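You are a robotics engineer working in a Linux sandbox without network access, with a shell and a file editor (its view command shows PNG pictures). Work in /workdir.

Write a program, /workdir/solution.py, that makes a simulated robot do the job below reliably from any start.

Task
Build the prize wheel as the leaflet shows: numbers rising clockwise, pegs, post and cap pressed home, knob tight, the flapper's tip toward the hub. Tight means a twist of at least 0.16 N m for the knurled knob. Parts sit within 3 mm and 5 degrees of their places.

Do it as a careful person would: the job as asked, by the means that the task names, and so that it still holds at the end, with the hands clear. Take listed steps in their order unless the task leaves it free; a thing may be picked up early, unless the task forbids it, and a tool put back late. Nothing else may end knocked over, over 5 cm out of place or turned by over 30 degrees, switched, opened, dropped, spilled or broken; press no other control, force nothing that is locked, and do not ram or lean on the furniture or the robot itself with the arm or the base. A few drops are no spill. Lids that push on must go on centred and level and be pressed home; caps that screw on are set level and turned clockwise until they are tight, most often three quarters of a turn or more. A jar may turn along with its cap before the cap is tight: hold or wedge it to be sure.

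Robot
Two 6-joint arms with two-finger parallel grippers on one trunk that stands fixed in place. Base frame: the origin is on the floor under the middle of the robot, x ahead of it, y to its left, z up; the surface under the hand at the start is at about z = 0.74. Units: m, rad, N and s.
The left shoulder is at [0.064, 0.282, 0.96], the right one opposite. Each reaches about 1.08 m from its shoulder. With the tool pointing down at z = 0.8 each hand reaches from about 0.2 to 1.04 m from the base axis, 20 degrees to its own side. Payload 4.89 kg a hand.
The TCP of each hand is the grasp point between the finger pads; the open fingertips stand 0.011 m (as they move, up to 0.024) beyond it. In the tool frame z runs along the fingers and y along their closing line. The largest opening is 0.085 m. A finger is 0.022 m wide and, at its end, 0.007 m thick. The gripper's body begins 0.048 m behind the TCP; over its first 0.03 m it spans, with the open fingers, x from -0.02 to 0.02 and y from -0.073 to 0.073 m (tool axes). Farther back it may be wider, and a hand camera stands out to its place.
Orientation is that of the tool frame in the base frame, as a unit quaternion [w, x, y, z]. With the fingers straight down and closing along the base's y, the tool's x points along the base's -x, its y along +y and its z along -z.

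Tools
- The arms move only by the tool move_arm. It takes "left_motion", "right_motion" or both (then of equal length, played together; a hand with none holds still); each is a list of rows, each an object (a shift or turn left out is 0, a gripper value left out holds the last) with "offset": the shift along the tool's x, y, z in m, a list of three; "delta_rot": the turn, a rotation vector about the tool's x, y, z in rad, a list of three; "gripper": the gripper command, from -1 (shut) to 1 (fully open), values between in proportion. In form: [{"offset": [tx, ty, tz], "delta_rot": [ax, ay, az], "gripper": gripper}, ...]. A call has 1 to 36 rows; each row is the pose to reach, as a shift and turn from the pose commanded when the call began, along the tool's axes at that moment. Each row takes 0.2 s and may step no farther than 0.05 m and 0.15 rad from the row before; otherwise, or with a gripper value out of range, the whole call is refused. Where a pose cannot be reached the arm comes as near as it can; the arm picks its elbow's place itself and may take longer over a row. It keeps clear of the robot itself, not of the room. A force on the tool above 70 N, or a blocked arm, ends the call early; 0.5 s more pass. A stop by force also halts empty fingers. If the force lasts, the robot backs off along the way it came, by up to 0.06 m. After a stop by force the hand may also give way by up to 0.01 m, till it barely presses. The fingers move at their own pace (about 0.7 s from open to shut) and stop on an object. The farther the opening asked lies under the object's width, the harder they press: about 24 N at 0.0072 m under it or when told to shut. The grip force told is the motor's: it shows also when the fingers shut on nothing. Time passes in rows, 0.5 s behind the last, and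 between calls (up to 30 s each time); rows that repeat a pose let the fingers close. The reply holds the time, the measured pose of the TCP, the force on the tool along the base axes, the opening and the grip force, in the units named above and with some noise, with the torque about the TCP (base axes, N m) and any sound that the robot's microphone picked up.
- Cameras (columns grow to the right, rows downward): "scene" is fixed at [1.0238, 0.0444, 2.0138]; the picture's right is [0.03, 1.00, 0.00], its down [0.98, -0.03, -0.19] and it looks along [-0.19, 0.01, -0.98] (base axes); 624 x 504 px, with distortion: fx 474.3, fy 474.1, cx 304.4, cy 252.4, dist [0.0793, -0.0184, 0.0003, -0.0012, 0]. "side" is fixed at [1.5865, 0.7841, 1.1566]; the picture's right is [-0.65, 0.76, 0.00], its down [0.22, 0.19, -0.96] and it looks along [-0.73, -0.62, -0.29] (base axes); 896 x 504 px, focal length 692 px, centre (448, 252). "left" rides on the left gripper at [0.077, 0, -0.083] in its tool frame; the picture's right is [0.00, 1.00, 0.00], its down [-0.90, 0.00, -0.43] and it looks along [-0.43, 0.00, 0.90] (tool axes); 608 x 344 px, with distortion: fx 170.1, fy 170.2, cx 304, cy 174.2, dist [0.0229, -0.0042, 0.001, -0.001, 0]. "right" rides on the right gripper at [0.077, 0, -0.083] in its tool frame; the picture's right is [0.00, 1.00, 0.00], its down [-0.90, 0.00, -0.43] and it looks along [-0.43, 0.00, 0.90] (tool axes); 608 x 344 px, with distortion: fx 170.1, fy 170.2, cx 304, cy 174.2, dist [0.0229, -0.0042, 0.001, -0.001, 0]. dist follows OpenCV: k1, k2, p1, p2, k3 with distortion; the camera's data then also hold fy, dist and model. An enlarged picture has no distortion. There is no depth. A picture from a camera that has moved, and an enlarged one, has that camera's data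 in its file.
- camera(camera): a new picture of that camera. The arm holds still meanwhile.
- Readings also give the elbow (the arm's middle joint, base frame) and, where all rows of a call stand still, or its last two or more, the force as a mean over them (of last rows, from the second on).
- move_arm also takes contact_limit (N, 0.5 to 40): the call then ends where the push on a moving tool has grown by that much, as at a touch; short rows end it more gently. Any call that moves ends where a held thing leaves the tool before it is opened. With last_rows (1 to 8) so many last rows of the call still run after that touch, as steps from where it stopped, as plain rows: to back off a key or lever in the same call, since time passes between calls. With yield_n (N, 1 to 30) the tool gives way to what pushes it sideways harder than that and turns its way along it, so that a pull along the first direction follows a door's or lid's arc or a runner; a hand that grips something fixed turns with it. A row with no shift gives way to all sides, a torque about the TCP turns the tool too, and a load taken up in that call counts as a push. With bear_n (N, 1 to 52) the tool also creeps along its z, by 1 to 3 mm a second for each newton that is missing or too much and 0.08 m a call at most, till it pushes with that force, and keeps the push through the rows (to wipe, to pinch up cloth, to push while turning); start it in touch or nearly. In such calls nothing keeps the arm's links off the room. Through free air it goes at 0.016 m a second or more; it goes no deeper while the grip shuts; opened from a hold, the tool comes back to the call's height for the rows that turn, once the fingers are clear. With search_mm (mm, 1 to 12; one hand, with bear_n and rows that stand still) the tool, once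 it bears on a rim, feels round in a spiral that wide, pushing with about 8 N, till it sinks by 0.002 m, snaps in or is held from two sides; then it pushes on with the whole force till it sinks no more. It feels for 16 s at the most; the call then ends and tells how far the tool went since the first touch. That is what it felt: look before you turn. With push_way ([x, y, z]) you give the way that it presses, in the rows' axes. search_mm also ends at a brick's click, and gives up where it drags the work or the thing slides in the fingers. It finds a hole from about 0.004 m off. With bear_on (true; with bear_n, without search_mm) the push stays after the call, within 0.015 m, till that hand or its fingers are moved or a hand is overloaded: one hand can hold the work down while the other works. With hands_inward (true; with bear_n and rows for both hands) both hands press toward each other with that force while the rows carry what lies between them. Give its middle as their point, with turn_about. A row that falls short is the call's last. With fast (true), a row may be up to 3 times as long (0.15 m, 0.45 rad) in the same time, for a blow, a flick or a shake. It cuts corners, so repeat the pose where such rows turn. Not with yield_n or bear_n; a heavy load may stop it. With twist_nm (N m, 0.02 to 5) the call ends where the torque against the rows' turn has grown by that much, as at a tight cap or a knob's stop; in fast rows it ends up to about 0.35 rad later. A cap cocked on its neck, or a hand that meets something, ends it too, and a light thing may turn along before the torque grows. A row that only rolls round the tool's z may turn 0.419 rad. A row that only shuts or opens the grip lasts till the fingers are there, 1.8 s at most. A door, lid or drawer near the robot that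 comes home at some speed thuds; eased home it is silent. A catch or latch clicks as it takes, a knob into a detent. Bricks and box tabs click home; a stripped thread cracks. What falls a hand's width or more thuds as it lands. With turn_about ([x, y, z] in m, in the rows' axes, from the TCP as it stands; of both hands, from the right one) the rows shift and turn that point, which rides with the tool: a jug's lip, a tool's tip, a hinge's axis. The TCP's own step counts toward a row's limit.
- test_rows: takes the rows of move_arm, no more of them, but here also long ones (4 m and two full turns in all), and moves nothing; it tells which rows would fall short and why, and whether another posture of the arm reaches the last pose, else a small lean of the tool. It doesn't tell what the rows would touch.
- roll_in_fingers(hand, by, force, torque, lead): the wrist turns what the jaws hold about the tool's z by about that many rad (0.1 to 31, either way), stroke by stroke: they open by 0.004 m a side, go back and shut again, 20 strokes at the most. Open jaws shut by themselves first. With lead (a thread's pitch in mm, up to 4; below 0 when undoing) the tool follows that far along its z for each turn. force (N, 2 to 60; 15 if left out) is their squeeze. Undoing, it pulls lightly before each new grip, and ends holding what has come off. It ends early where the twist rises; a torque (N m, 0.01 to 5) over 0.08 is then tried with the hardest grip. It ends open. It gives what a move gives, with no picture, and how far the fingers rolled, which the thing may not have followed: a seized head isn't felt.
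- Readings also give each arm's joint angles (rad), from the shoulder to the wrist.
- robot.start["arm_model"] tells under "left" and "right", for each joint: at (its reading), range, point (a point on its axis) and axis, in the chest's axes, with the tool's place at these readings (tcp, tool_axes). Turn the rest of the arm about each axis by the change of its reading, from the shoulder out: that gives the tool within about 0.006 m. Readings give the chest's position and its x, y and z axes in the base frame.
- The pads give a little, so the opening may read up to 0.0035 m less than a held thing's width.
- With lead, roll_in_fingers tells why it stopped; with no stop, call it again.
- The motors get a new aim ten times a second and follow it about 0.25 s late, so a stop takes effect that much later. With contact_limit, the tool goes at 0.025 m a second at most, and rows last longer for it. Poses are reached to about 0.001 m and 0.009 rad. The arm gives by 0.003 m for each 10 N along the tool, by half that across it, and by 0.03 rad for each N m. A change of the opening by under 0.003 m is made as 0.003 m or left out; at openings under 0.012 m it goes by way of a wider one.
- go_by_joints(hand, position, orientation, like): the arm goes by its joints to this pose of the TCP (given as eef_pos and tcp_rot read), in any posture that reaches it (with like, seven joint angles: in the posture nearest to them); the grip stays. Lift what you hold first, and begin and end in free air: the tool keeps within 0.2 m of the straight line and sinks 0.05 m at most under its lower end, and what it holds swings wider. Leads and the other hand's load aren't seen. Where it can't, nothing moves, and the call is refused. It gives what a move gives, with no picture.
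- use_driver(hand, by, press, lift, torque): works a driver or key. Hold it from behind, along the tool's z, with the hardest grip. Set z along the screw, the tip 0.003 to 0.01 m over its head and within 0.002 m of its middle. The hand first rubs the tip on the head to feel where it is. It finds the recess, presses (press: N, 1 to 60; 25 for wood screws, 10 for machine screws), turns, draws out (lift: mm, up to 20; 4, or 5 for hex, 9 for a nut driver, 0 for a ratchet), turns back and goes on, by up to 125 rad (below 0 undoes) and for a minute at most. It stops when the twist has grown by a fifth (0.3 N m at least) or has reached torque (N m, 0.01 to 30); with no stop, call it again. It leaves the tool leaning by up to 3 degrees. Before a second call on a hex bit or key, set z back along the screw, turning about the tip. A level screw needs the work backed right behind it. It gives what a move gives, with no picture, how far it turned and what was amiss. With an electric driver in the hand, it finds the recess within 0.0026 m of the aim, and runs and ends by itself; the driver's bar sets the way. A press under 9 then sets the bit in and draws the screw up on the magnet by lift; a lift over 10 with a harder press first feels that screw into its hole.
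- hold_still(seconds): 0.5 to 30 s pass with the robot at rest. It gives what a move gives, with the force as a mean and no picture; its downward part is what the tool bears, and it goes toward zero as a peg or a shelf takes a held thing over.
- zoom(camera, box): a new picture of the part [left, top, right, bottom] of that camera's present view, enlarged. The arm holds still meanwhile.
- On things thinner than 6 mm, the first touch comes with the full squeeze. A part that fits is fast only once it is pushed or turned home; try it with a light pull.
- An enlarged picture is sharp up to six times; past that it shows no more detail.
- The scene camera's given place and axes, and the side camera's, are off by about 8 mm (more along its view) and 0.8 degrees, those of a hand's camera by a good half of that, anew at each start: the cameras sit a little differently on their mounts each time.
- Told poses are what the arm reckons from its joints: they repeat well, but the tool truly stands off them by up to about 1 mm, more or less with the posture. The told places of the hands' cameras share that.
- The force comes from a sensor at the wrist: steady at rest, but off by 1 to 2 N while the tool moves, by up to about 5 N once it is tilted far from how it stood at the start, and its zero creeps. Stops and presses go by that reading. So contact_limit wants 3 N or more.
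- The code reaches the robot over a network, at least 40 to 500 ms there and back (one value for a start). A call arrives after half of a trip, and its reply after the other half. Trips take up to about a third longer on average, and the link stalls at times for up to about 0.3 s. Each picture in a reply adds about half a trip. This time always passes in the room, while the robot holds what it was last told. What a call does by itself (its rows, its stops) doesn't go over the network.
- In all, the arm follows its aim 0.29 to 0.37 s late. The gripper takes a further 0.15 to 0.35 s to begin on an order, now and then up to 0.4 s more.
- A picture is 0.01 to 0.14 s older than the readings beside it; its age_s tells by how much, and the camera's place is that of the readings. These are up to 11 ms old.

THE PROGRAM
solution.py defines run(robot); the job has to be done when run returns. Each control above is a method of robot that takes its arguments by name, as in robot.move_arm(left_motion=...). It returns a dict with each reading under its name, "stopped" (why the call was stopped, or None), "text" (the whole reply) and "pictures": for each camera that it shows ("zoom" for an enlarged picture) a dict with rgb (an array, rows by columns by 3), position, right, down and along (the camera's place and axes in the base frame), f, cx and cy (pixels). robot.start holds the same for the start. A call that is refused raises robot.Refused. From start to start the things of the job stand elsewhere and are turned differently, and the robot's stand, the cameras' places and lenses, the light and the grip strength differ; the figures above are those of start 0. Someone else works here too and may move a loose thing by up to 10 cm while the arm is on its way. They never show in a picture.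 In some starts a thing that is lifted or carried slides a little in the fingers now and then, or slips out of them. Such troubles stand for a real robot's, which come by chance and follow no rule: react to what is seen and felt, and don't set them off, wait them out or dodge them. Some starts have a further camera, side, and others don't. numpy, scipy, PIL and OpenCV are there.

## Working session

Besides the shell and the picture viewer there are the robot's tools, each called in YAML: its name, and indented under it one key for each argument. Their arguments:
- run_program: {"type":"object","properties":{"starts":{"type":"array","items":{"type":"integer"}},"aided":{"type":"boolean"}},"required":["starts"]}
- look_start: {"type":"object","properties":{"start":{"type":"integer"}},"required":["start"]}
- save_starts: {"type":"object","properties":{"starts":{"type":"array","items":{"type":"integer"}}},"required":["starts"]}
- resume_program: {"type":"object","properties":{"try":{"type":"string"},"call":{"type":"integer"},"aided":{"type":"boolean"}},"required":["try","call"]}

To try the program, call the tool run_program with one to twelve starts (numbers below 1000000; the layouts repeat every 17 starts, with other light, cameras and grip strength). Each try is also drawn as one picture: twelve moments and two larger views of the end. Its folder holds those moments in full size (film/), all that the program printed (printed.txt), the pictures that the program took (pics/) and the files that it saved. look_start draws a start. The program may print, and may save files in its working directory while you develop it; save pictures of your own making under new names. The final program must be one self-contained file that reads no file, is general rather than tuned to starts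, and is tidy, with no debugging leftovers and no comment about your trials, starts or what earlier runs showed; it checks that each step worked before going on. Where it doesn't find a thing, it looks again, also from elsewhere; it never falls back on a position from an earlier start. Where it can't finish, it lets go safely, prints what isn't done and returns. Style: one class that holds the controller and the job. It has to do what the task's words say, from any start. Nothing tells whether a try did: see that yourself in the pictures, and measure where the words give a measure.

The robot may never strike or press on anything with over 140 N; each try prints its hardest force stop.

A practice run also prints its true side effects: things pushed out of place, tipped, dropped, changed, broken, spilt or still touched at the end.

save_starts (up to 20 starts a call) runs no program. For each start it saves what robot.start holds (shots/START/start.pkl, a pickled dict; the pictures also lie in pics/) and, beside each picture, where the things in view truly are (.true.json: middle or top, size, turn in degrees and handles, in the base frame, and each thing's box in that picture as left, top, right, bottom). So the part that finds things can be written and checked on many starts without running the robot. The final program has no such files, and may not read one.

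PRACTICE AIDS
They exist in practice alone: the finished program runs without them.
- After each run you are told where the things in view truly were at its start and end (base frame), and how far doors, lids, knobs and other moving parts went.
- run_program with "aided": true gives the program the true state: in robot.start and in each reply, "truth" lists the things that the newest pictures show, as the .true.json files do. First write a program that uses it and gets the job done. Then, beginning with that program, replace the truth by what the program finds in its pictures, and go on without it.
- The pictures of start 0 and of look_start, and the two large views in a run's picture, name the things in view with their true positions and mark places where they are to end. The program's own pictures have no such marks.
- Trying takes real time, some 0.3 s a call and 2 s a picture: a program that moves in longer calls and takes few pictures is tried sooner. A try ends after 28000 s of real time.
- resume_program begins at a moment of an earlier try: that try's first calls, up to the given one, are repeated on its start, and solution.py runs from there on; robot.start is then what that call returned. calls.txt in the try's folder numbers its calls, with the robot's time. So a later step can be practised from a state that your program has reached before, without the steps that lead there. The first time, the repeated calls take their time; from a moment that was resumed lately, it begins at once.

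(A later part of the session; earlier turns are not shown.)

View /workdir/view/a.jpg

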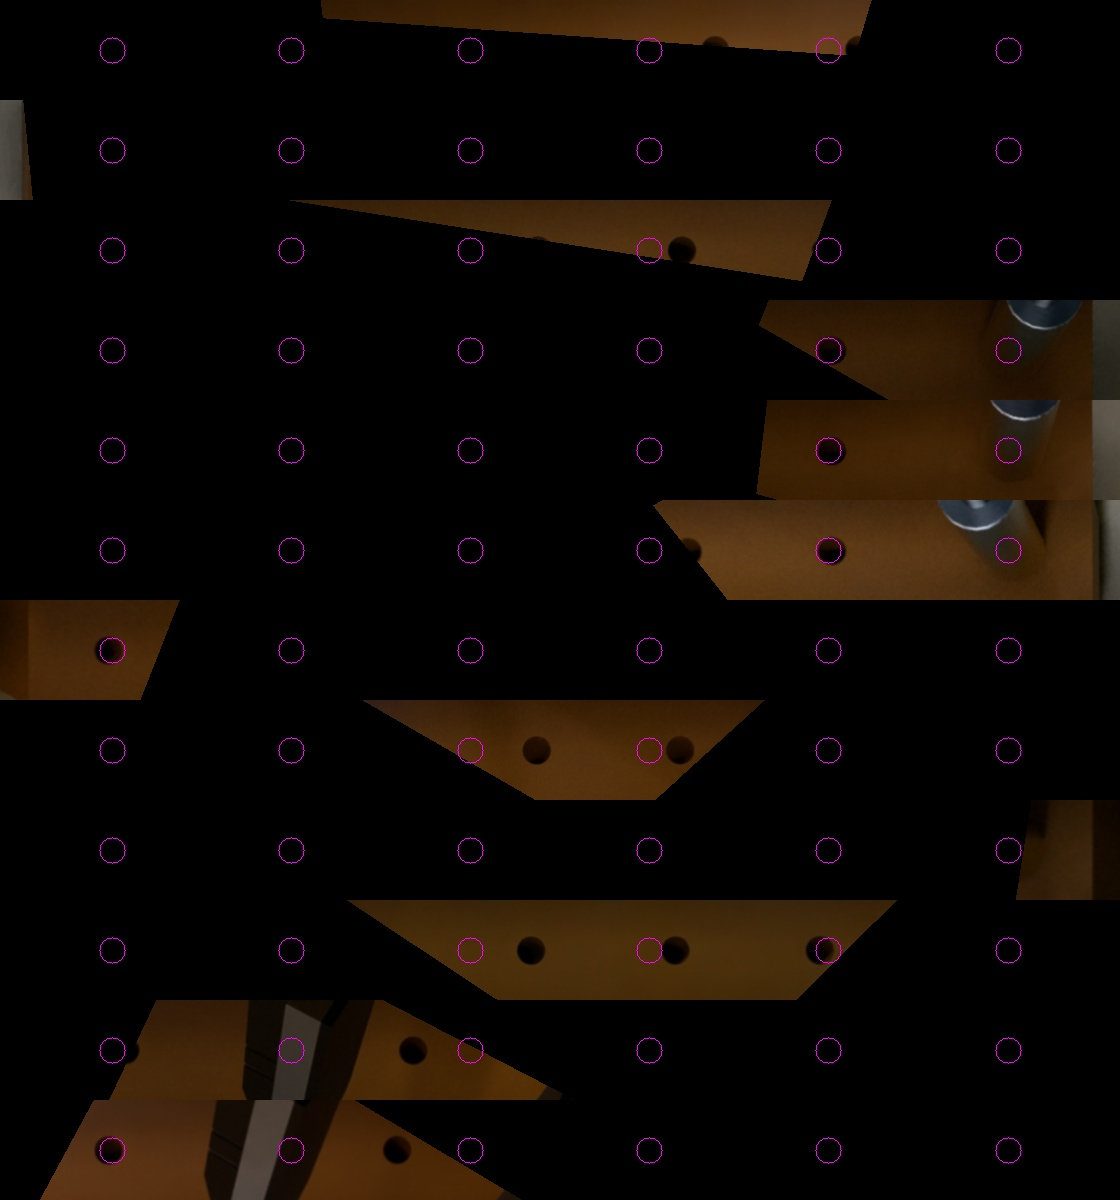

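```bash
cd /workdir && wc -l src/*.py && cat build.py && cat src/a_head.py src/b_kit.py
```

```text
   222 src/a_head.py
   216 src/b_kit.py
   157 src/c_link.py
   111 src/d_arm.py
   127 src/e_fit.py
   149 src/f_find.py
   236 src/g_plan.py
   325 src/h_eye.py
   404 src/i_job.py
    92 src/z_dev.py
  2039 total
"""python3 build.py [final] [state=FILE] [stop=NAME] [extra=FILE]"""
import sys,glob,re,base64,zlib
opt=dict(a.split('=') if '=' in a else (a,1) for a in sys.argv[1:])
src=''.join(open(f).read() for f in sorted(glob.glob('/workdir/src/[a-y]_*.py')))
if 'final' in opt:
    src=''.join(l for l in src.splitlines(True) if not re.match(r'\s*self\.(note|checkpoint)\(',l))
else:
    dev=open('/workdir/src/z_dev.py').read()
    if 'state' in opt: dev=dev.replace('STATE = None','STATE = %r'%base64.b64encode(zlib.compress(open(opt['state'],'rb').read())).decode())
    if 'stop' in opt: dev=dev.replace('STOP = None','STOP = %r'%opt['stop'])
    src+=dev
    if 'extra' in opt: src+=open(opt['extra']).read()
open('/workdir/solution.py','w').write(src)
compile(src,'solution.py','exec')
print(len(src.splitlines()),'lines')
"""Builds the prize wheel of the leaflet with two arms.

The scene camera charts the table, and the hand cameras measure each part and its seat by fitting
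known outlines to their pictures. A planner chooses hand, grasp and way. Each part is looked at in
the hand, felt into its seat and checked there before the next step begins.
"""
from types import SimpleNamespace as Record

import cv2
import numpy as np
from scipy.spatial import ConvexHull
from scipy.spatial.transform import Rotation

MM = 0.001
DEG = np.pi / 180
UP = np.array([0.0, 0.0, 1.0])
TABLE = 0.74
HANDS = ("left", "right")


# ---------------------------------------------------------------- rigid poses (4 x 4)

def pose(place=(0, 0, 0), axes=np.eye(3)):
    T = np.eye(4)
    T[:3, :3], T[:3, 3] = axes, place
    return T


def shift(x=0.0, y=0.0, z=0.0):
    return pose((x, y, z))


def turn(x=0.0, y=0.0, z=0.0):
    return pose(axes=cv2.Rodrigues(np.array([x, y, z], float))[0])


def inverse(T):
    return pose(-T[:3, :3].T @ T[:3, 3], T[:3, :3].T)


def carry(T, points):
    return points @ T[:3, :3].T + T[:3, 3]


def rotvec(T):
    return Rotation.from_matrix(T[..., :3, :3]).as_rotvec()


def nudged(T, twist):
    """T shifted by twist[:3] and turned about its own origin by twist[3:], in outer axes."""
    return pose(T[:3, 3] + twist[:3], turn(*twist[3:])[:3, :3] @ T[:3, :3])


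def twist_between(A, B):
    return np.r_[B[:3, 3] - A[:3, 3], rotvec(B @ inverse(A))]


def heading(T):
    return float(np.arctan2(T[1, 0], T[0, 0]))


def wrap(angle, period=2 * np.pi):
    return (angle + period / 2) % period - period / 2


def norm(v):
    return np.linalg.norm(v, axis=-1)


def unit(v):
    return v / np.maximum(norm(v), 1e-12)[..., None]


def polar(radius, angle):
    return np.stack([radius * np.cos(angle), radius * np.sin(angle)], -1)


def spins(count):
    return np.array([turn(z=2 * np.pi * k / count) for k in range(count)])


def grid(*axes):
    return np.stack(np.meshgrid(*axes, indexing="ij"), -1).reshape(-1, len(axes)).astype(float)


def span(reach, step):
    return np.arange(-round(reach / step), round(reach / step) + 1) * step


# ---------------------------------------------------------------- shapes (measures in mm)
# A shape holds edge samples (point, tangent, the normals of the two faces, whether the edge
# shows also where it is no outline), the cones whose outline depends on the view, and convex
# solids.

def bevels(fineness):
    """Directions to all sides."""
    ways = grid(*[span(fineness, 1)] * 3)
    return unit(ways[np.abs(ways).max(1) == fineness])


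def solid(corners, fineness=1):
    """A convex solid as its bounding planes. Those that cut its edges tell the room around it better."""
    normals = np.unique(np.vstack([ConvexHull(corners).equations[:, :3], bevels(fineness)]).round(6), axis=0)
    return Record(corners=corners, normals=normals, offsets=(corners @ normals.T).max(0))


def placed(solids, T):
    return [Record(corners=carry(T, s.corners), normals=s.normals @ T[:3, :3].T,
                   offsets=s.offsets + s.normals @ T[:3, :3].T @ T[:3, 3]) for s in solids]


def shape(edges=(), cones=(), solids=()):
    return Record(edges=np.vstack([np.zeros((0, 13)), *edges]), cones=list(cones), solids=list(solids))


def joined(*shapes):
    return shape([s.edges for s in shapes], [c for s in shapes for c in s.cones],
                 [b for s in shapes for b in s.solids])


def moved(body, T):
    """An upright shape, shifted and turned about the vertical."""
    vectors = [body.edges[:, k:k + 3] @ T[:3, :3].T for k in (3, 6, 9)]
    cones = [np.r_[carry(T, np.r_[c[:2], 0])[:2], c[2:] + (0, T[2, 3], 0, T[2, 3])] for c in body.cones]
    return shape([np.c_[carry(T, body.edges[:, :3]), *vectors, body.edges[:, 12]]], cones, placed(body.solids, T))


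def circle(radius, z, at, below=(0, 1), above=(0, 1), crisp=True):
    count = 12 * int(np.clip(2 + radius // 5.3, 2, 14))
    out = np.c_[polar(1, np.arange(count) * 2 * np.pi / count), np.zeros(count)]
    faces = [out * n[0] + UP * n[1] for n in (below, above)]
    return np.c_[(out * radius + [*at, z]) * MM, np.cross(UP, out), *faces, np.full(count, crisp)]


def ring(radius, z, at=(0, 0), face=1):
    """A hole's mouth or a painted line, on a face that looks up or down."""
    return shape([circle(radius, z, at, (0, face), (0, face))])


def lathe(profile, at=(0, 0), crisp=()):
    """A convex body of revolution; the profile lists (radius, z) from the bottom up."""
    profile = np.array(profile, float)
    steps = np.diff(profile, axis=0)
    normals = [(0, -1), *unit(np.c_[steps[:, 1], -steps[:, 0]]), (0, 1)]
    edges = [circle(r, z, at, normals[k], normals[k + 1], k in crisp) for k, (r, z) in enumerate(profile)]
    cones = [np.r_[at, profile[k], profile[k + 1]] * MM for k in range(len(steps)) if steps[k, 1] > 0.9]
    rim = polar(1, np.arange(24) * np.pi / 12)
    widest = np.flatnonzero(profile[:, 0] == profile[:, 0].max())[-1]
    rings = (profile[widest, 0], profile[0, 1]), profile[widest], profile[-1]
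    if profile[0, 0] < profile[widest, 0] - 0.1:
        rings = profile[0], *rings[1:]
    return shape(edges, cones, [solid(np.vstack([np.c_[rim * r + at, np.full(24, z)] for r, z in rings]) * MM)])


def prism(outline, low, high, spacing=2.0, crisp=True):
    """A convex, anticlockwise outline drawn up from low to high."""
    outline = np.array(outline, float)
    edges = []
    for a, b in zip(outline, np.roll(outline, -1, 0)):
        count = int(norm(b - a) / spacing + 0.77) or 1
        points = a + np.outer((np.arange(count) + 0.5) / count, b - a)
        along = np.r_[unit(b - a), 0]
        for z, face, shows in ((low, -UP, False), (high, UP, crisp)):
            rest = np.r_[along, np.cross(along, UP), face, shows]
            edges.append(np.c_[points * MM, np.full(count, z * MM), np.tile(rest, (count, 1))])
    for before, a, b in zip(np.roll(outline, 1, 0), outline, np.roll(outline, -1, 0)):
        faces = [np.cross(np.r_[unit(d), 0], UP) for d in (a - before, b - a)]
        if faces[0] @ faces[1] < 0.9:
            edges += [np.r_[np.r_[a, z] * MM, UP, *faces, 0] for z in np.linspace(low, high, 6)[1:-1]]
    corners = [np.r_[p, z] for p in outline for z in (low, high)]
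    return shape(edges, solids=[solid(np.array(corners) * MM)])


def block(x, y, z, spacing=2.0, crisp=True):
    return prism([(x[0], y[0]), (x[1], y[0]), (x[1], y[1]), (x[0], y[1])], *z, spacing, crisp)


def hidden(solids, points, eye, margin=0.3 * MM):
    """Which points have one of the solids between them and the eye."""
    out = np.zeros(len(points), bool)
    rays = eye - points
    for s in solids:
        beyond = s.normals @ eye > s.offsets - margin
        room = s.offsets - margin - points @ s.normals.T
        near = np.flatnonzero(~(room[:, beyond] < 0).any(1))
        rate = rays[near] @ s.normals.T
        t = room[near] / np.where(np.abs(rate) < 1e-12, 1e-12, rate)
        out[near] |= np.where(rate < 0, t, 0).max(1) < np.where(rate >= 0, t, 1).min(1)
    return out


def gaps(solids, centres, radii, most):
    """The free room between each sphere and the solids, up to most."""
    out = np.full(len(centres), most)
    low, high = ((centres + sign * (radii + most)[:, None]).T.copy() for sign in (-1, 1))
    for s in solids:
        near = np.flatnonzero(low[2] < s.corners[:, 2].max())
        for k in (0, 1):
            near = near[(low[k, near] < s.corners[:, k].max()) & (high[k, near] > s.corners[:, k].min())]
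        out[near] = np.minimum(out[near], (centres[near] @ s.normals.T - s.offsets).max(1) - radii[near])
    return out


def outline_of(body, eye):
    """Points and tangents of the edges that a shape shows to an eye in its frame."""
    e = body.edges
    first, second = (((eye - e[:, :3]) * e[:, k:k + 3]).sum(1) > 0 for k in (6, 9))
    rows = [e[(first != second) | (first & (e[:, 12] > 0)), :6]]
    for x, y, r0, z0, r1, z1 in body.cones:
        away = eye[:2] - (x, y)
        cosine = (r0 + (r1 - r0) / (z1 - z0) * (eye[2] - z0)) / max(norm(away), 1e-9)
        if abs(cosine) < 1:
            count = int((z1 - z0) / (1.3 * MM)) + 1
            for angle in np.arctan2(away[1], away[0]) + np.array([-1, 1]) * np.arccos(cosine):
                a, b = (np.r_[polar(r, angle) + (x, y), z] for r, z in ((r0, z0), (r1, z1)))
                points = a + np.outer((np.arange(count) + 0.5) / count, b - a)
                rows.append(np.c_[points, np.tile(unit(b - a), (count, 1))])
    rows = np.vstack(rows)
    rows = rows[~hidden(body.solids, rows[:, :3], eye)]
    return rows[:, :3], rows[:, 3:]


# ---------------------------------------------------------------- the robot

MIRROR = dict(left=np.array([1, -1, 1]), right=np.ones(3))  # the left arm is the right one's mirror image
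SHOULDER = np.array([0.06, -0.42, 0.96])
UPPER_ARM, FOREARM, WRIST_ASIDE, WRIST_LINK, HAND_LENGTH = 0.425, 0.392, 0.134, 0.1, 0.242
JOINT_LIMITS = np.array([(-1.6, 1.6), (-0.7, 1.85), (0.22, 2.6), (-1.25, 1.25), (0.4, 2.74), (-3.0, 3.0)]).T
DOWN = pose(axes=np.diag([-1.0, 1.0, -1.0]))
PARKED = {hand: shift(*MIRROR[hand] * (0.42, -0.45, 1.12)) @ DOWN for hand in HANDS}
# Spheres along upper arm, elbow, forearm and wrist: shares of the two long limbs, the offset to the
# inner side, the share of the wrist's link, and the radius with a margin.
ARM_SPHERES = np.array([*[(k, 0, 0.138, 0, 0.074) for k in np.linspace(0.45, 1, 10)],
                        *[(1, 0, k, 0, 0.064 + 0.07 * k) for k in (0.03, 0.065, 0.1)],
                        *[(1, k, 0.007, 0, 0.05) for k in np.linspace(0.1, 0.9, 9)], (1, 1, 0, 0, 0.072),
                        *[(1, 1, k, 0, 0.055) for k in (-0.025, 0.05, 0.09)],
                        *[(1, 1, 0.134, k, 0.055) for k in (-0.25, 0.1, 0.5, 1.1)]])
HOVER, CLOSE, WAY_ROOM = 50 * MM, 14 * MM, 20 * MM
TURN_COST, STAGE_COST, DRAG_COST, SHOVE_COST, GRAZE_COST = 1.0, 2.5, 5.0, 6.0, 10.0
ROW_SHIFT, ROW_TURN = 40 * MM, 0.12
GIVE = np.array([0.15, 0.15, 0.3]) * MM  # of the arm, for each newton
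OPEN, PAD_HALF = 85.2 * MM, 11 * MM
GROUND = placed(block((-2000, 2000), (-2000, 2000), (-99, 0), 999).solids, shift(z=TABLE))
HAND = block((-22, 22), (-75, 75), (-85, 25)).solids + block((-60, 100), (-50, 50), (-300, -80)).solids
# What each arm has to keep clear of: the bench, and the other arm with its parked hand.
BODY = {hand: block((-300, 180), (-600, 600), (0, 800), 999).solids + block((-200, 170), across, (800, 1450), 999).solids
        + placed(HAND, PARKED[other]) + placed(HAND, shift(z=-0.12) @ PARKED[other])
        for hand, other, across in (("left", "right", (-550, -180)), ("right", "left", (180, 550)))}


def fingertip(width):
    """How far the fingers reach beyond the TCP at this opening."""
    return (np.sqrt(57.15 ** 2 - (width / MM / 2 - 6.3) ** 2) - 33.3) * MM


def hand_spheres(width):
    """Spheres (x, y, z, radius) that fill the hand; all but the fingers' hold a margin."""
    y, tip = width / MM / 2, fingertip(width) / MM
    side = [(x, y + 3.3, tip - 3.3 - back, 3.3) for x in (-7.7, -2.6, 2.6, 7.7) for back in (0, 5, 10, 16, 23, 30)]
    side += [(x, y + 8.3, tip - back, 5) for x in (-2.5, 2.5) for back in (11, 18, 26, 34)]
    side += [(x, y + out, tip - back, 12) for x in (-6, 6) for out, back in ((9, 47), (23, 54))]
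    side += [(0, y / 2 + 16, tip - 65, 24), (0, y / 2 + 30, tip - 72, 24), (0, 50, -80, 28), (0, 14, -70, 25),
             (-38, 14, -102, 27), (83, 14, -101, 26)]
    middle = [(55, 0, -112, 24), (0, 0, -112, 48), *[(0, 0, -back, 50) for back in (150, 190, 230, 270)]]
    return np.vstack([side, np.array(side) * (1, -1, 1, 1), middle]) * MM


def fingers(width):
    """Solids around the fingers, which hide things from the hand's camera."""
    y, tip = width / MM / 2, fingertip(width) / MM
    parts = ((12, [(y - 0.8, tip + 1), (y + 8, tip + 1), (y + 15, tip - 6), (y + 15, tip - 40), (y - 0.8, tip - 40)]),
             (21, [(y - 3, tip - 36), (y + 30, tip - 40), (76, -70), (0, -70), (0, -47)]))
    return [solid(np.array([(x, side * y, z) for x in (-half, half) for y, z in outline]) * MM)
            for side in (-1, 1) for half, outline in parts]


# ---------------------------------------------------------------- the kit (measures in mm)

SOCKET, PEG_CIRCLE, SEGMENT_CIRCLE, POST_IN_RACK = 142, 109.4, 73, 112
HOLES = polar(PEG_CIRCLE, np.arange(6) * 60 * DEG)

BASE = joined(lathe([(94, 0), (95, 1), (95, 10), (94.4, 11.4), (93, 12)]),
              block((80, 130), (-17.4, 17.4), (0, 12.3), crisp=False),
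              lathe([(18, 0), (18, 21), (17, 22)], (SOCKET, 0)), ring(4.3, 22, (SOCKET, 0)),
              shape(solids=lathe([(92, 12), (30, 22)]).solids),
              lathe([(5, 22), (5, 72)]), lathe([(4.2, 72), (4.2, 82.5), (3, 84)]))
BEARING = joined(lathe([(23.4, 0), (24, 0.6), (24, 9.2), (23.2, 10)]), ring(23.2, 10), ring(6.7, 10))
WHEEL = joined(lathe([(118, 0), (118, 12)], crisp=(1,)), lathe([(19, 12), (19, 23.2), (18.2, 24)]),
               ring(5.8, 24))
MOUTHS = joined(*[ring(3.1, 12, at) for at in HOLES])
RIBS = shape([moved(block((42, 98), (-1.4, 1.4), (12, 14.5), 3.0, False), spin).edges for spin in spins(6)])
SEGMENT = prism(np.vstack([polar(98.5, np.linspace(-28.8, 28.8, 13) * DEG), [(45.8, 24), (45.8, -24)]])
                - (SEGMENT_CIRCLE, 0), 0, 11.4)
PEG = joined(lathe([(1.8, 0), (3, 1.5), (3, 10)]), lathe([(5, 10), (5, 34.3), (3.7, 36)]))
COVER = joined(lathe([(55, 0), (55, 4.2), (54.4, 4.8)]), ring(47, 4.8), ring(50, 4.8),
               lathe([(19.8, 4.8), (19.8, 15.2), (19, 16)]), ring(5.8, 16))
KNOB = joined(lathe([(15.3, 0), (16.3, 1), (16.3, 11.5), (14.4, 14.7), (7.2, 17)]), ring(4.6, 0, face=-1))
POST = joined(lathe([(2.6, -14), (4, -12.5), (4, 0)]), lathe([(8, 0), (8, 35)], crisp=(1,)),
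              lathe([(3.5, 35), (3.5, 51), (2.2, 53)]))
FLAPPER = joined(lathe([(9.8, 0), (10.5, 0.8), (10.5, 9.3), (9.8, 10)]), ring(3.9, 10),
                 prism([(5, -8.3), (39.6, -1), (39.6, 1), (5, 8.3)], 0, 10, 1.3, False))
CAP = lathe([(8.3, 0), (9, 0.7), (9, 12), (4.9, 15.7)])
RACK = block((-133, 133), (-14, 14), (0, 16))
LEAN = turn(y=61 * DEG)
LEAFLET = shape([block((-308, 0), (-210, 210), (-2, 0), 5.0).edges], solids=[
    solid(np.array([(x, y, z) for x, z in ((0, 0), (-308, 0), (-118, -212)) for y in (-210, 210)]) * MM, 3)])

# Brightness, red over green and green over blue, as log ratios to the bare table: middle and spread.
COLOURS = dict(
    red=((-0.95, 1.35, 0.1), (0.7, 0.65, 0.45)), yellow=((-0.42, 0.14, 1.65), (0.35, 0.15, 0.65)),
    green=((-0.86, -1.45, 0.4), (0.45, 0.65, 0.3)), white=((0.33, -0.05, -0.1), (0.2, 0.07, 0.08)),
    blue=((-0.7, -1.15, -0.77), (0.45, 0.55, 0.35)), orange=((-0.6, 0.6, 1.25), (0.45, 0.2, 0.7)),
    wood=((-0.3, 0.165, 0.45), (0.6, 0.1, 0.3)), brass=((-0.7, 0.16, 1.05), (1.2, 0.2, 0.72)),
    steel=((-0.45, -0.13, -0.19), (1.1, 0.11, 0.12)), black=((-1.35, -0.07, -0.15), (0.8, 0.28, 0.38)),
    enamel=((-1.05, -0.58, 0.0), (0.75, 0.48, 0.22)), teak=((-0.6, 0.25, 0.16), (0.8, 0.15, 0.3)),
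    rubber=((-1.4, -0.19, -0.29), (0.85, 0.22, 0.24)))


def grasps(width, low, angles=(0,), tilts=(0, 12, 24, 35, 45), at=(0, 0), askew=0, pad=-8):
    """Tool poses over a resting part. The closing line is level, at one of the angles to the part's
    y; the tool leans about it by a tilt, either way, and the pads end low above the part's foot.
    Leaning pads touch it that far from their middle. Fingers that come askew need a wider span and
    turn the part square as they close."""
    tip, out = fingertip(width * MM), []
    for angle, tilt in grid(angles, np.union1d(tilts, np.negative(tilts))) * DEG:
        tool = turn(z=angle) @ DOWN @ turn(y=tilt)
        touch = carry(tool, np.array([pad * MM * np.clip(tilt / (15 * DEG), -1, 1), 0, tip - 3 * MM]))
        lowest = carry(tool, np.array([(side * PAD_HALF, 0, tip) for side in (-1, 1)]))[:, 2].min()
        there, tool = shift(*np.array(at) * MM), shift(*-touch[:2], low * MM - lowest) @ tool
        out.append(Record(tool=there @ turn(z=askew * DEG) @ tool, square=there @ tool, width=width * MM, tilt=tilt,
                          span=width * MM + 2 * PAD_HALF * abs(askew) * DEG, rough=False))
    return out


def kind(body, colour, turns=1, holds=(), rough=(), rest=np.eye(4), pulls=range(0, 360, 15), righted=None):
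    """A sort of thing. It rests on the table in the pose rest, and turns headings tell it apart.
    The rough grasps only serve to get it out of a tight place, and so do a fingertip's pulls, in these
    directions. A part that is upside down has to be laid down righted before it can be fitted."""
    corners = np.vstack([s.corners for s in body.solids])
    holds = [Record(**{**vars(hold), "tool": inverse(rest) @ hold.tool, "square": inverse(rest) @ hold.square, "rough": k > 0})
             for k, some in enumerate((holds, rough)) for hold in some]
    return Record(body=body, colour=colour, turns=turns, holds=holds, rest=rest, pulls=np.array(pulls) * DEG,
                  lying=abs(rest[2, 2]) < 0.1, righted=righted, corners=corners, radius=norm(carry(rest, corners)[:, :2]).max())


def tipped(height, angle, middle):
    """How a part rests that is tipped by an angle, with a point of its axis at a height."""
    return shift(z=height * MM) @ turn(y=angle * DEG) @ shift(z=-middle * MM)


PEG_HOLDS = grasps(10, 0.8, (0, 180), (0, 15, 25, 35, 45), (9, 0)) + grasps(10, 0.8, (0, 180), (0, 20), (-2, 0)) \
    + [hold for y in (-7, 0, 7) for hold in grasps(36, 1, (90, 270), (0,), (-2, y))] \
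    + grasps(36, 0.8, (90, 270), (20, 40), (-2, 0))
PEG_ROUGH = [hold for x in (-3, 4, 11) for askew in (-32, -16, 16, 32)
             for hold in grasps(10, 0.8, (0, 180), (0, 15, 30, 45), (x, 0), askew)] \
    + [hold for x in (-12, 18) for askew in (-20, 0, 20) for hold in grasps(10, 0.8, (0, 180), (0,), (x, 0), askew)] \
    + [hold for width, x in ((6, -16), (10, -8), (10, 12)) for askew in (-22, 0, 22)
       for hold in grasps(width, 0.8, (0, 180), (40,), (x, 0), askew)] \
    + [hold for y in (-9.5, 9.5) for hold in grasps(36, 1, (90, 270), (0,), (-2, y))]
SEGMENTS = [f"segment {k + 1}" for k in range(6)]
PEGS = [f"peg {k + 1}" for k in range(6)]
MAST = ["post", "flapper", "cap"]
KINDS = dict(
    base=kind(BASE, "enamel", 24),
    wheel=kind(WHEEL, "wood", 1, grasps(38, 14)),
    rack=kind(RACK, "teak", 72),
    leaflet=kind(LEAFLET, None, 48, rest=LEAN),
    cover=kind(COVER, "black", 1, grasps(39.6, 6.8)),
    **{name: kind(SEGMENT, colour, 36, grasps(52.7, 5.5, (90, 270), at=(-0.9, 0)))
       for name, colour in zip(SEGMENTS, ("red", "yellow", "green", "white", "blue", "orange"))},
    post=kind(POST, "steel", 1, grasps(16, 27, tilts=(0, 12, 24)), rest=shift(z=15 * MM), pulls=()),
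    bearing=kind(BEARING, "steel", 1, grasps(48, 1.8), grasps(48, 0.8, tilts=(38, 48), pad=4)),
    knob=kind(KNOB, "brass", 1, grasps(32.6, 3.5), grasps(32.6, 0.8, tilts=(38, 48), pad=9)),
    flapper=kind(FLAPPER, "red", 24, grasps(21, 1.8, (0, 180))),
    cap=kind(CAP, "rubber", 1, grasps(18, 2.5), grasps(18, 0.8, tilts=(38, 48), pad=9), pulls=()),
    **dict.fromkeys(PEGS, kind(PEG, "brass", 24, PEG_HOLDS, PEG_ROUGH, tipped(5, 90, 20), pulls=())))
# The other ways in which a part may come to rest when it has fallen.
FALLEN = dict(
    post=[kind(POST, "steel", 24, grasps(16, 1, (0, 180), (0, 25, 35, 45), (6, 0)),
               [hold for x in (-10, 8) for askew in (-25, 0, 25) for hold in grasps(16, 1, (0, 180), (0, 35), (x, 0), askew)],
               tipped(8, 90, 20), pulls=())],
    knob=[kind(KNOB, "brass", 24, grasps(32.6, 6, (0, 180), (0, 45), (9, 0)), rest=tipped(16.3, 90, 8), pulls=()),
          kind(KNOB, "brass", 1, grasps(32.6, 1, tilts=(45,), pad=0), rest=tipped(0, 180, 17), righted=tipped(16.3, 90, 8))],
    flapper=[kind(FLAPPER, "red", 24, rest=shift(-14 * MM, 5 * MM, 10.5 * MM) @ turn(y=13.8 * DEG) @ turn(x=90 * DEG), pulls=(90, 270))],
    cap=[kind(CAP, "rubber", 24, grasps(18, 1, (0, 180), (0, 35, 45), (5, 0)), rest=tipped(9, 90, 8), pulls=()),
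         kind(CAP, "rubber", 24, grasps(18, 1, (0, 180), (25, 35), (-1, 0), pad=0), rest=tipped(9, 139, 8), pulls=(), righted=tipped(9, 90, 8)),
         kind(CAP, "rubber", 1, grasps(18, 1, tilts=(45,), pad=3), rest=tipped(0, 180, 15.7), pulls=(), righted=tipped(9, 90, 8))])

# Where each part belongs: on which thing, and the poses in its frame that would do.
ROUND = spins(24)
SEATS = dict(
    bearing=("base", shift(z=22 * MM) @ ROUND),
    wheel=("base", shift(z=32 * MM) @ ROUND),
    cover=("base", shift(z=56 * MM) @ ROUND),
    knob=("base", shift(z=72 * MM) @ ROUND),
    post=("base", shift(SOCKET * MM, 0, 21.5 * MM) @ ROUND),
    flapper=("post", np.array([shift(z=35 * MM) @ turn(z=np.pi)])),
    cap=("post", shift(z=45 * MM) @ ROUND),
    **dict.fromkeys(SEGMENTS, ("wheel", turn(z=30 * DEG) @ spins(6) @ shift(SEGMENT_CIRCLE * MM, 0, 12 * MM))),
    **dict.fromkeys(PEGS, ("wheel", np.vstack([shift(*at * MM, 2 * MM) @ ROUND for at in HOLES]))))
# Heights over each part's seat: where it first meets a rim, under which it has gone in, to which the hand
# lowers it at most, and under which a pushing fingertip shows it to be home, if it is pressed or screwed there.
FITTINGS = {name: Record(entry=entry * MM, within=within * MM, lowest=lowest * MM, home=home and home * MM)
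            for names, entry, within, lowest, home in (
                (["bearing"], 62, 4, -8, None), (["wheel"], 52, 4, -8, None), (SEGMENTS, 4, 2.2, -8, None),
                (PEGS, 10, 2.3, -8, -2.8), (["cover"], 28, 4, -8, None), (["knob"], 12, 10.8, -8, 6),
                (["post"], 14, 6, -8, 1), (["flapper"], 18, 5, -8, None), (["cap"], 8, 5, 3, 1)) for name in names}
THREAD_LEAD, TIGHT, WHEEL_PLAY = 1.25, 0.24, 0.7 * MM
# The pushes that a part gets till it is home: the force, and the reach of a wiggle that frees it if it is cocked.
WIGGLE = polar(np.sin(np.arange(30) * 36 * DEG), np.arange(30) * 6 * DEG)
PUSHES = [(12, 0), (20, 0), (24, 1.2 * MM), (30, 1.7 * MM), (36, 2 * MM)]
# Grasps for turning the things that are fitted, each with the alike poses that it may be taken in.
HANDLES = {name: Record(width=holds[0].width, tools=np.vstack([poses @ hold.tool for hold in holds])) for name, poses, holds in (
    ("hub", ROUND, grasps(38, 18, tilts=(0,))), ("peg", spins(6), grasps(10, 26, (0, 180), (0,), (PEG_CIRCLE, 0))),
    ("knob", ROUND, grasps(32.6, 5.5, tilts=(0,))), ("flapper", spins(2), grasps(21, 1.8, tilts=(0, 12))))}
# The pinch on its top edge by which the leaflet is slid aside for a while, if it keeps the arms from a part.
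PINCH = Record(tools=shift(-306 * MM, 0, -1.5 * MM) @ turn(y=90 * DEG) @ turn(z=90 * DEG) @ spins(2), width=3 * MM, span=40 * MM)
# How a part may have moved between the pads, in the tool's axes: how unlikely that is, the twists
# to try, and the likely rest of the twist.
ASIDE = span(1 * MM, 0.5 * MM)
SLIPS = [(doubt, twists, np.c_[[x * MM, 0.5 * MM, z * MM, 0.003, swing, 0.02]]) for doubt, twists, x, z, swing in (
    (0.0, grid(span(2.1 * MM, 0.5 * MM), ASIDE) @ [(0.78, 0, 0.62, 0, 0, 0), (0, 1, 0, 0, 0, 0)], 0.5, 0.2, 0.003),
    (0.03, grid(span(10 * MM, 0.7 * MM), ASIDE, *[[0]] * 4), 2, 0.2, 0.003),
    (0.06, grid([0], ASIDE, span(10 * MM, 0.7 * MM), [0], [0], [0]), 0.2, 2, 0.003),
    (0.18, grid(span(10 * MM, 1 * MM), [0], span(9 * MM, 1.5 * MM), [0], span(0.24, 0.06), [0]), 2, 2, 0.05))]
STEPS = [["bearing"], ["wheel"], *[[name] for name in SEGMENTS], PEGS, ["cover"], ["knob"], ["post"], ["flapper"], ["cap"]]
MOST_SETBACKS, MOST_MOVES = 10, 40  # for one part
SKIRT = lathe([(118, -32), (118, 0)]).solids + lathe([(103, 12), (103, 16)]).solids
BUILT = lathe([(121, 0), (121, 46)]).solids + lathe([(116, 46), (116, 72)]).solids

# ---------------------------------------------------------------- pictures

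COLOUR_PLANES = np.array([[0.25, 0.25, 0.25], [0.9, -0.9, 0], [0.5, 0.5, -1.0]], np.float32)
TONE_PLANES = np.array([[1 / 3, 1 / 3, 1 / 3], [1, -1, 0], [0, 1, -1]], np.float32)
DARK, GAMMA, EDGE_FLOOR, PIXEL_SHIFT = 14, 1.5, 0.012, -0.5
CELL, CHART_CORNER, CHART_SIZE, CHART_LEVEL = 2 * MM, np.array([0.1, -0.85]), (600, 850), TABLE + 9 * MM
```

```bash
cd /workdir && cat src/c_link.py src/d_arm.py
```

```text
class Trouble(Exception):
    """A step did not work out."""


class WheelBuilder:
    """The controller and the job."""

    def __init__(self, robot):
        self.robot = robot
        self.reading = dict(robot.start)
        self.lens = {camera: self.view_of(robot.start["pictures"][camera]) for camera in ("scene", *HANDS)}
        self.mount = {hand: inverse(self.tool(hand)) @ self.lens[hand].told for hand in HANDS}
        self.trim = dict.fromkeys(self.lens, np.eye(4))  # from each camera's told pose to its true one
        self.unloaded = dict.fromkeys(HANDS, np.zeros(3))  # the force that each hand reads in free air
        self.things = {}
        self.held = None
        self.home = set()  # the parts that are pressed or screwed home
        self.focus = None  # the part that is being fitted or pressed
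        self.leaflet_place = None  # where it stood before it was slid aside
        self.table = None
        self.ghosts = []  # places where a close look did not bear the scene camera out
        self.doubt = 0  # setbacks since the last progress; they make the planner try other ways
        self.chance = np.random.default_rng(0)

    def set_thing(self, name, T, seat=None):
        """Records where a thing is. A seat is its pose on the thing that carries it."""
        skirt = SKIRT if name == "wheel" and seat is not None else []
        sort = self.sort_at(name, T)
        self.things[name] = Record(T=T, seat=seat, sort=sort, solids=placed(sort.body.solids + skirt, T))
        for other, thing in self.things.items():
            if thing.seat is not None and SEATS[other][0] == name:
                self.set_thing(other, T @ thing.seat, thing.seat)

    def move_thing(self, name, T):
        seat = self.things[name].seat
        self.set_thing(name, T, seat if seat is None else inverse(self.things[SEATS[name][0]].T) @ T)

    def loose(self):
        return [name for name in SEATS if name in self.things and not self.fitted(name)]

    def forget(self, name):
        self.things.pop(name, None)
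        self.home.discard(name)

    def fitted(self, name):
        return name in self.things and self.things[name].seat is not None

    @staticmethod
    def sort_at(name, T):
        return min([KINDS[name], *FALLEN.get(name, ())], key=lambda sort: abs(sort.rest[2, 2] - T[2, 2]))

    def sorts(self, name):
        """The ways in which a loose part may rest. It may have fallen over if its step has had a setback."""
        return [KINDS[name], *(FALLEN.get(name, ()) if self.doubt and name in self.due() else ())]

    # ------------------------------------------------------------ moving

    def call(self, control, **arguments):
        try:
            reply = getattr(self.robot, control)(**arguments)
        except self.robot.Refused as refusal:
            raise Trouble(f"{control} was refused: {refusal}")
        self.reading.update(reply)
        if "snap" in str(reply.get("heard")):
            self.home.add(self.focus)
        if self.held:
            name, hand = self.held.name, self.held.hand
            self.set_thing(name, self.tool(hand) @ self.held.grip)
            if "left the tool" in str(reply.get("stopped")) or self.width(hand) < self.held.width - 5 * MM:
                self.note("DROP", name, self.things[name].T)
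                self.held = None
                self.forget(name)
                raise Trouble(f"the {name} slipped out of the fingers")
        return reply

    def tool(self, hand):
        return pose(self.reading[hand + "_eef_pos"], Rotation.from_quat(np.roll(self.reading[hand + "_tcp_rot"], -1)).as_matrix())

    def width(self, hand):
        return self.reading[hand + "_width"]

    def force(self, hand):
        return self.reading[hand + "_force"] - self.unloaded[hand]

    def rows(self, hand, tools, width=None):
        local = inverse(self.tool(hand)) @ np.array(tools)
        grip = {} if width is None else dict(gripper=float(np.clip(2 * width / OPEN - 1, -1, 1)))
        return [dict(offset=T[:3, 3].tolist(), delta_rot=w.tolist(), **grip) for T, w in zip(local, rotvec(local))]

    def move(self, hand, tools, width=None, **options):
        """Plays one row for each pose. Returns whether a touch ended it, as was asked."""
        stopped = self.call("move_arm", **{hand + "_motion": self.rows(hand, tools, width)}, **options)["stopped"]
        if stopped and "as was asked" not in stopped and "search_mm" not in options:
            raise Trouble(f"the {hand} hand was {stopped}")
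        return bool(stopped)

    def follow(self, hand, way, width=None, pace=1.0, **options):
        """Moves the tool along a list of close poses. Returns whether a touch ended it."""
        way = np.array(way)
        steps = np.maximum(norm(np.diff(way[:, :3, 3], axis=0)) / ROW_SHIFT,
                           norm(rotvec(way[1:] @ np.linalg.inv(way[:-1]))) / ROW_TURN) / pace
        done = np.r_[0, np.cumsum(steps + 1e-9)]
        marks = np.interp(np.linspace(0, done[-1], int(done[-1]) + 2)[1:], done, np.arange(len(way)))
        tools = [nudged(way[k], twist_between(way[k], way[k + 1]) * (mark - k))
                 for mark, k in zip(marks, np.minimum(np.int32(marks), len(way) - 2))]
        while tools:
            near = norm(rotvec(inverse(self.tool(hand)) @ np.array(tools[:35]))) < 2.0
            count = np.r_[near, False].argmin()
            batch, tools = tools[:count], tools[count:]
            if self.move(hand, batch + batch[-1:], width, **options):
                return True
            if norm(self.tool(hand)[:3, 3] - batch[-1][:3, 3]) > 8 * MM and not options:
                raise Trouble(f"the {hand} hand fell short")
        return False

    def slide(self, hand, goal, width=None, **options):
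        """Moves the tool in a straight line. Returns whether a touch ended it."""
        return self.follow(hand, self.line(self.tool(hand), goal), width, **options)

    def go(self, hand, way, width=None, pace=1.0):
        """Moves the tool through free air, along a way or straight to a pose."""
        self.follow(hand, way if way.ndim == 3 else self.line(self.tool(hand), way), width, pace)
        self.unloaded[hand] = np.array(self.reading[hand + "_force"])

    def grip(self, hand, width):
        self.move(hand, [self.tool(hand)], width)

    def relax(self, hand):
        """Takes back the push of the arm, which gives like a spring."""
        for _ in range(3):
            if norm(self.force(hand)) > 3:
                self.move(hand, [shift(*self.force(hand) * GIVE) @ self.tool(hand)] * 2)

    def travel(self, hand, goal, width=None):
        """Parks the other hand and brings this one to a pose, over or around all things."""
        other = HANDS[hand == "left"]
        if norm(twist_between(self.tool(other), PARKED[other])) > 0.03:
            self.go(other, self.route(other, PARKED[other], self.width(other)))
        off = twist_between(self.tool(hand), goal)
        if norm(off[:3]) > 2 * MM or norm(off[3:]) > 0.02 or (width is not None and abs(width - self.width(hand)) > 4 * MM):
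            self.go(hand, self.route(hand, goal, max(self.width(hand), width or 0)), width)

    def park(self):
        self.travel("left", PARKED["left"])

    def rise(self):
        """Lifts both hands from where they start and parks them, clear of the view and of all things."""
        motions = {}
        for hand in HANDS:
            start, end = self.tool(hand), PARKED[hand]
            top = pose((*start[:2, 3], end[2, 3]), start[:3, :3])
            tools = [nudged(a, twist_between(a, b) * k / count) for a, b, count in ((start, top, 4), (top, end, 12))
                     for k in range(1, count + 1)]
            motions[hand + "_motion"] = self.rows(hand, tools + [end])
        self.call("move_arm", **motions)

    # ------------------------------------------------------------ the arms and the room around them

    @staticmethod
    def joints_for(hand, tools):
        """Pan, lift, elbow, pitch, bend and roll that give the tool these poses, elbow up."""
        x, z, place = (tools[..., :3, k] * MIRROR[hand] for k in (0, 2, 3))
        wrist = place - HAND_LENGTH * z - SHOULDER
        pan = np.arctan2(wrist[..., 1], wrist[..., 0]) - np.arcsin(WRIST_ASIDE / np.maximum(norm(wrist[..., :2]), WRIST_ASIDE))
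        out = np.stack([np.cos(pan), np.sin(pan), 0 * pan], -1)
        bend = np.arccos(np.clip((z * np.cross(UP, out)).sum(-1), -1, 1))
        pitch = np.arctan2(-(z * out).sum(-1), -z[..., 2])
        back = np.sin(pitch)[..., None] * UP - np.cos(pitch)[..., None] * out
        far, high = ((wrist + WRIST_LINK * back) * out).sum(-1), wrist[..., 2] + WRIST_LINK * back[..., 2]
        elbow = np.arccos(np.clip((far ** 2 + high ** 2 - UPPER_ARM ** 2 - FOREARM ** 2) / (2 * UPPER_ARM * FOREARM), -1, 1))
        lift = np.arctan2(far, high) - np.arctan2(FOREARM * np.sin(elbow), UPPER_ARM + FOREARM * np.cos(elbow))
        roll = np.arctan2((z * np.cross(back, x)).sum(-1), (back * x).sum(-1))
        return np.stack([pan, lift, elbow, pitch, bend, roll], -1)

    @staticmethod
    def arm_at(hand, joints):
        """The tool's poses at rows of joints, and the centres of the spheres that fill the arm."""
        (s1, s2, _, s4, s5, s6), (c1, c2, _, c4, c5, c6) = np.sin(joints).T[..., None], np.cos(joints).T[..., None]
        slope = joints[:, 1:3].sum(1)[:, None]
        out, aside = np.c_[c1, s1, 0 * c1], np.c_[-s1, c1, 0 * c1]
        upper, fore = UPPER_ARM * (s2 * out + c2 * UP), FOREARM * (np.sin(slope) * out + np.cos(slope) * UP)
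        link = c4 * out - s4 * UP
        z = c5 * aside - s5 * (s4 * out + c4 * UP)
        x = -c6 * link - s6 * np.cross(z, link)
        limbs = np.stack([upper, fore, aside, WRIST_LINK * link], 1)
        place = SHOULDER + upper + fore + WRIST_ASIDE * aside + WRIST_LINK * link + HAND_LENGTH * z
        x, z, place = (v * MIRROR[hand] for v in (x, z, place))
        tools = np.tile(np.eye(4), (len(joints), 1, 1))
        tools[:, :3] = np.stack([x, np.cross(z, x), z, place], -1)
        return tools, (SHOULDER + ARM_SPHERES[:, :4] @ limbs) * MIRROR[hand]

    def in_range(self, joints):
        return ((joints > JOINT_LIMITS[0]) & (joints < JOINT_LIMITS[1])).all(-1)

    def solids(self, without=()):
        return [s for name, thing in self.things.items() if name not in without for s in thing.solids]

    def room(self, hand, tools, spheres, solids, most=12 * MM):
        """The free room around each sphere of the hand and the arm, at each pose of the tool."""
        centres = np.concatenate([spheres[:, :3] @ tools[:, :3, :3].transpose(0, 2, 1) + tools[:, None, :3, 3],
                                  self.arm_at(hand, self.joints_for(hand, tools))[1]], 1)
        radii = np.r_[spheres[:, 3], ARM_SPHERES[:, 4]]
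        room = gaps(solids + BODY[hand], centres.reshape(-1, 3), np.tile(radii, len(tools)), most).reshape(centres.shape[:2])
        over_table = centres[..., 2] - radii - TABLE - np.where(radii > 40 * MM, 15 * MM, 0)
        return np.where((over_table < 0) | (radii > 20 * MM), np.minimum(room, over_table), room)

    def effort(self, hand, tools, width, solids):
        """How awkward it is to bring the tool straight down to each pose; infinite where it can't be done."""
        joints, above = self.joints_for(hand, tools), self.joints_for(hand, shift(z=HOVER) @ tools)
        able = self.in_range(joints) & self.in_range(above) & (np.abs(joints - above)[:, 5] < 1)
        cost = np.full(len(tools), np.inf)
        if able.any():
            spheres = hand_spheres(width)
            wanted = np.r_[np.maximum(2 * MM + 0.08 * norm(spheres[:, :3]), 5 * MM), [26 * MM] * len(ARM_SPHERES)]
            room = self.room(hand, tools[able], spheres, solids, 26 * MM)
            tight = np.maximum(1 - room / wanted, 0) ** 3
            _, _, elbow, _, bend, roll = joints[able].T
            posture = 0.02 * roll ** 2 + 0.3 * (bend - np.pi / 2) ** 2 + 2 * np.maximum(elbow - 2.2, 0) \
                + 2 * np.maximum(0.55 - np.minimum(elbow, above[able, 2]), 0)
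            blocked = (room < np.where(wanted > 20 * MM, -9 * MM, 0.8 * MM)).any(1)
            cost[able] = np.where(blocked, np.inf, posture + 0.1 * tight.sum(1) + 1.5 * tight[:, wanted > 8 * MM].max(1)
                                  + GRAZE_COST * (room.min(1) < 0.8 * MM))
        return cost + 0.4 * self.doubt * self.chance.random(len(cost))

    def possible(self, hand, tool, width, solids):
        """Whether a pose that differs a little from the planned one will still do."""
        return self.in_range(self.joints_for(hand, tool)) and self.room(hand, tool[None], hand_spheres(width), solids).min() > -4 * MM

    @staticmethod
    def line(start, goal):
        twist = twist_between(start, goal)
        count = int(max(norm(twist[:3]) / (5 * MM), norm(twist[3:]) / 0.03)) + 1
        return np.array([nudged(start, twist * k / count) for k in range(count + 1)])

    def column(self, hand, tool, height):
        """The joints that raise the tool to a height: straight up, but inward where the arm is too short."""
        joints = self.joints_for(hand, self.line(tool, shift(z=max(height - tool[2, 3], 0)) @ tool))
        joints[:, 1:3] += np.maximum(min(0.3, joints[0, 2]) - joints[:, 2:3], 0) * (-0.48, 1)
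        return joints

    def load_spheres(self):
        """Spheres, in the tool's frame, around the part that is held."""
        edges = KINDS[self.held.name].body.edges[:, :3]
        points = carry(self.held.grip, edges[::len(edges) // 100 + 1])
        return np.c_[points, np.full(len(points), 1 * MM)]

    def route(self, hand, goal, width):
        """The lowest free way to the goal: up, over by the joints, and down."""
        start, spheres, solids = self.tool(hand), hand_spheres(width), self.solids()
        if self.held and self.held.hand == hand:
            spheres, solids = np.vstack([spheres, self.load_spheres()]), self.solids([self.held.name])
        ways = []
        for height in TABLE + np.array([0.0, 0.1, 0.13, 0.16, 0.2, 0.25, 0.31, 0.38, 0.45]):
            up, down = self.column(hand, start, height), self.column(hand, goal, height)[::-1]
            count = int(np.abs(down[0] - up[-1]) @ (1, 0.7, 0.5, 0.4, 0.3, 0.15) / 0.012) + 2
            way = self.arm_at(hand, np.vstack([up, np.linspace(up[-1], down[0], count), down]))[0]
            room = self.room(hand, way, spheres, solids + GROUND, WAY_ROOM).min(1)
            gone = np.r_[0, np.cumsum(norm(np.diff(way[:, :3, 3], axis=0)))]
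            wanted = np.minimum(np.minimum(room[0] + 0.1 * gone, room[-1] + 0.1 * (gone[-1] - gone)), WAY_ROOM)
            ways.append(((room - wanted).min(), room.min() - min(room[0], room[-1], 3 * MM), way))
            if ways[-1][0] > -2 * MM:
                return way
        _, spare, way = max(ways, key=lambda entry: entry[1] + 0.1 * entry[0])
        if spare < -2 * MM:
            raise Trouble(f"the {hand} hand has no free way")
        return way
```

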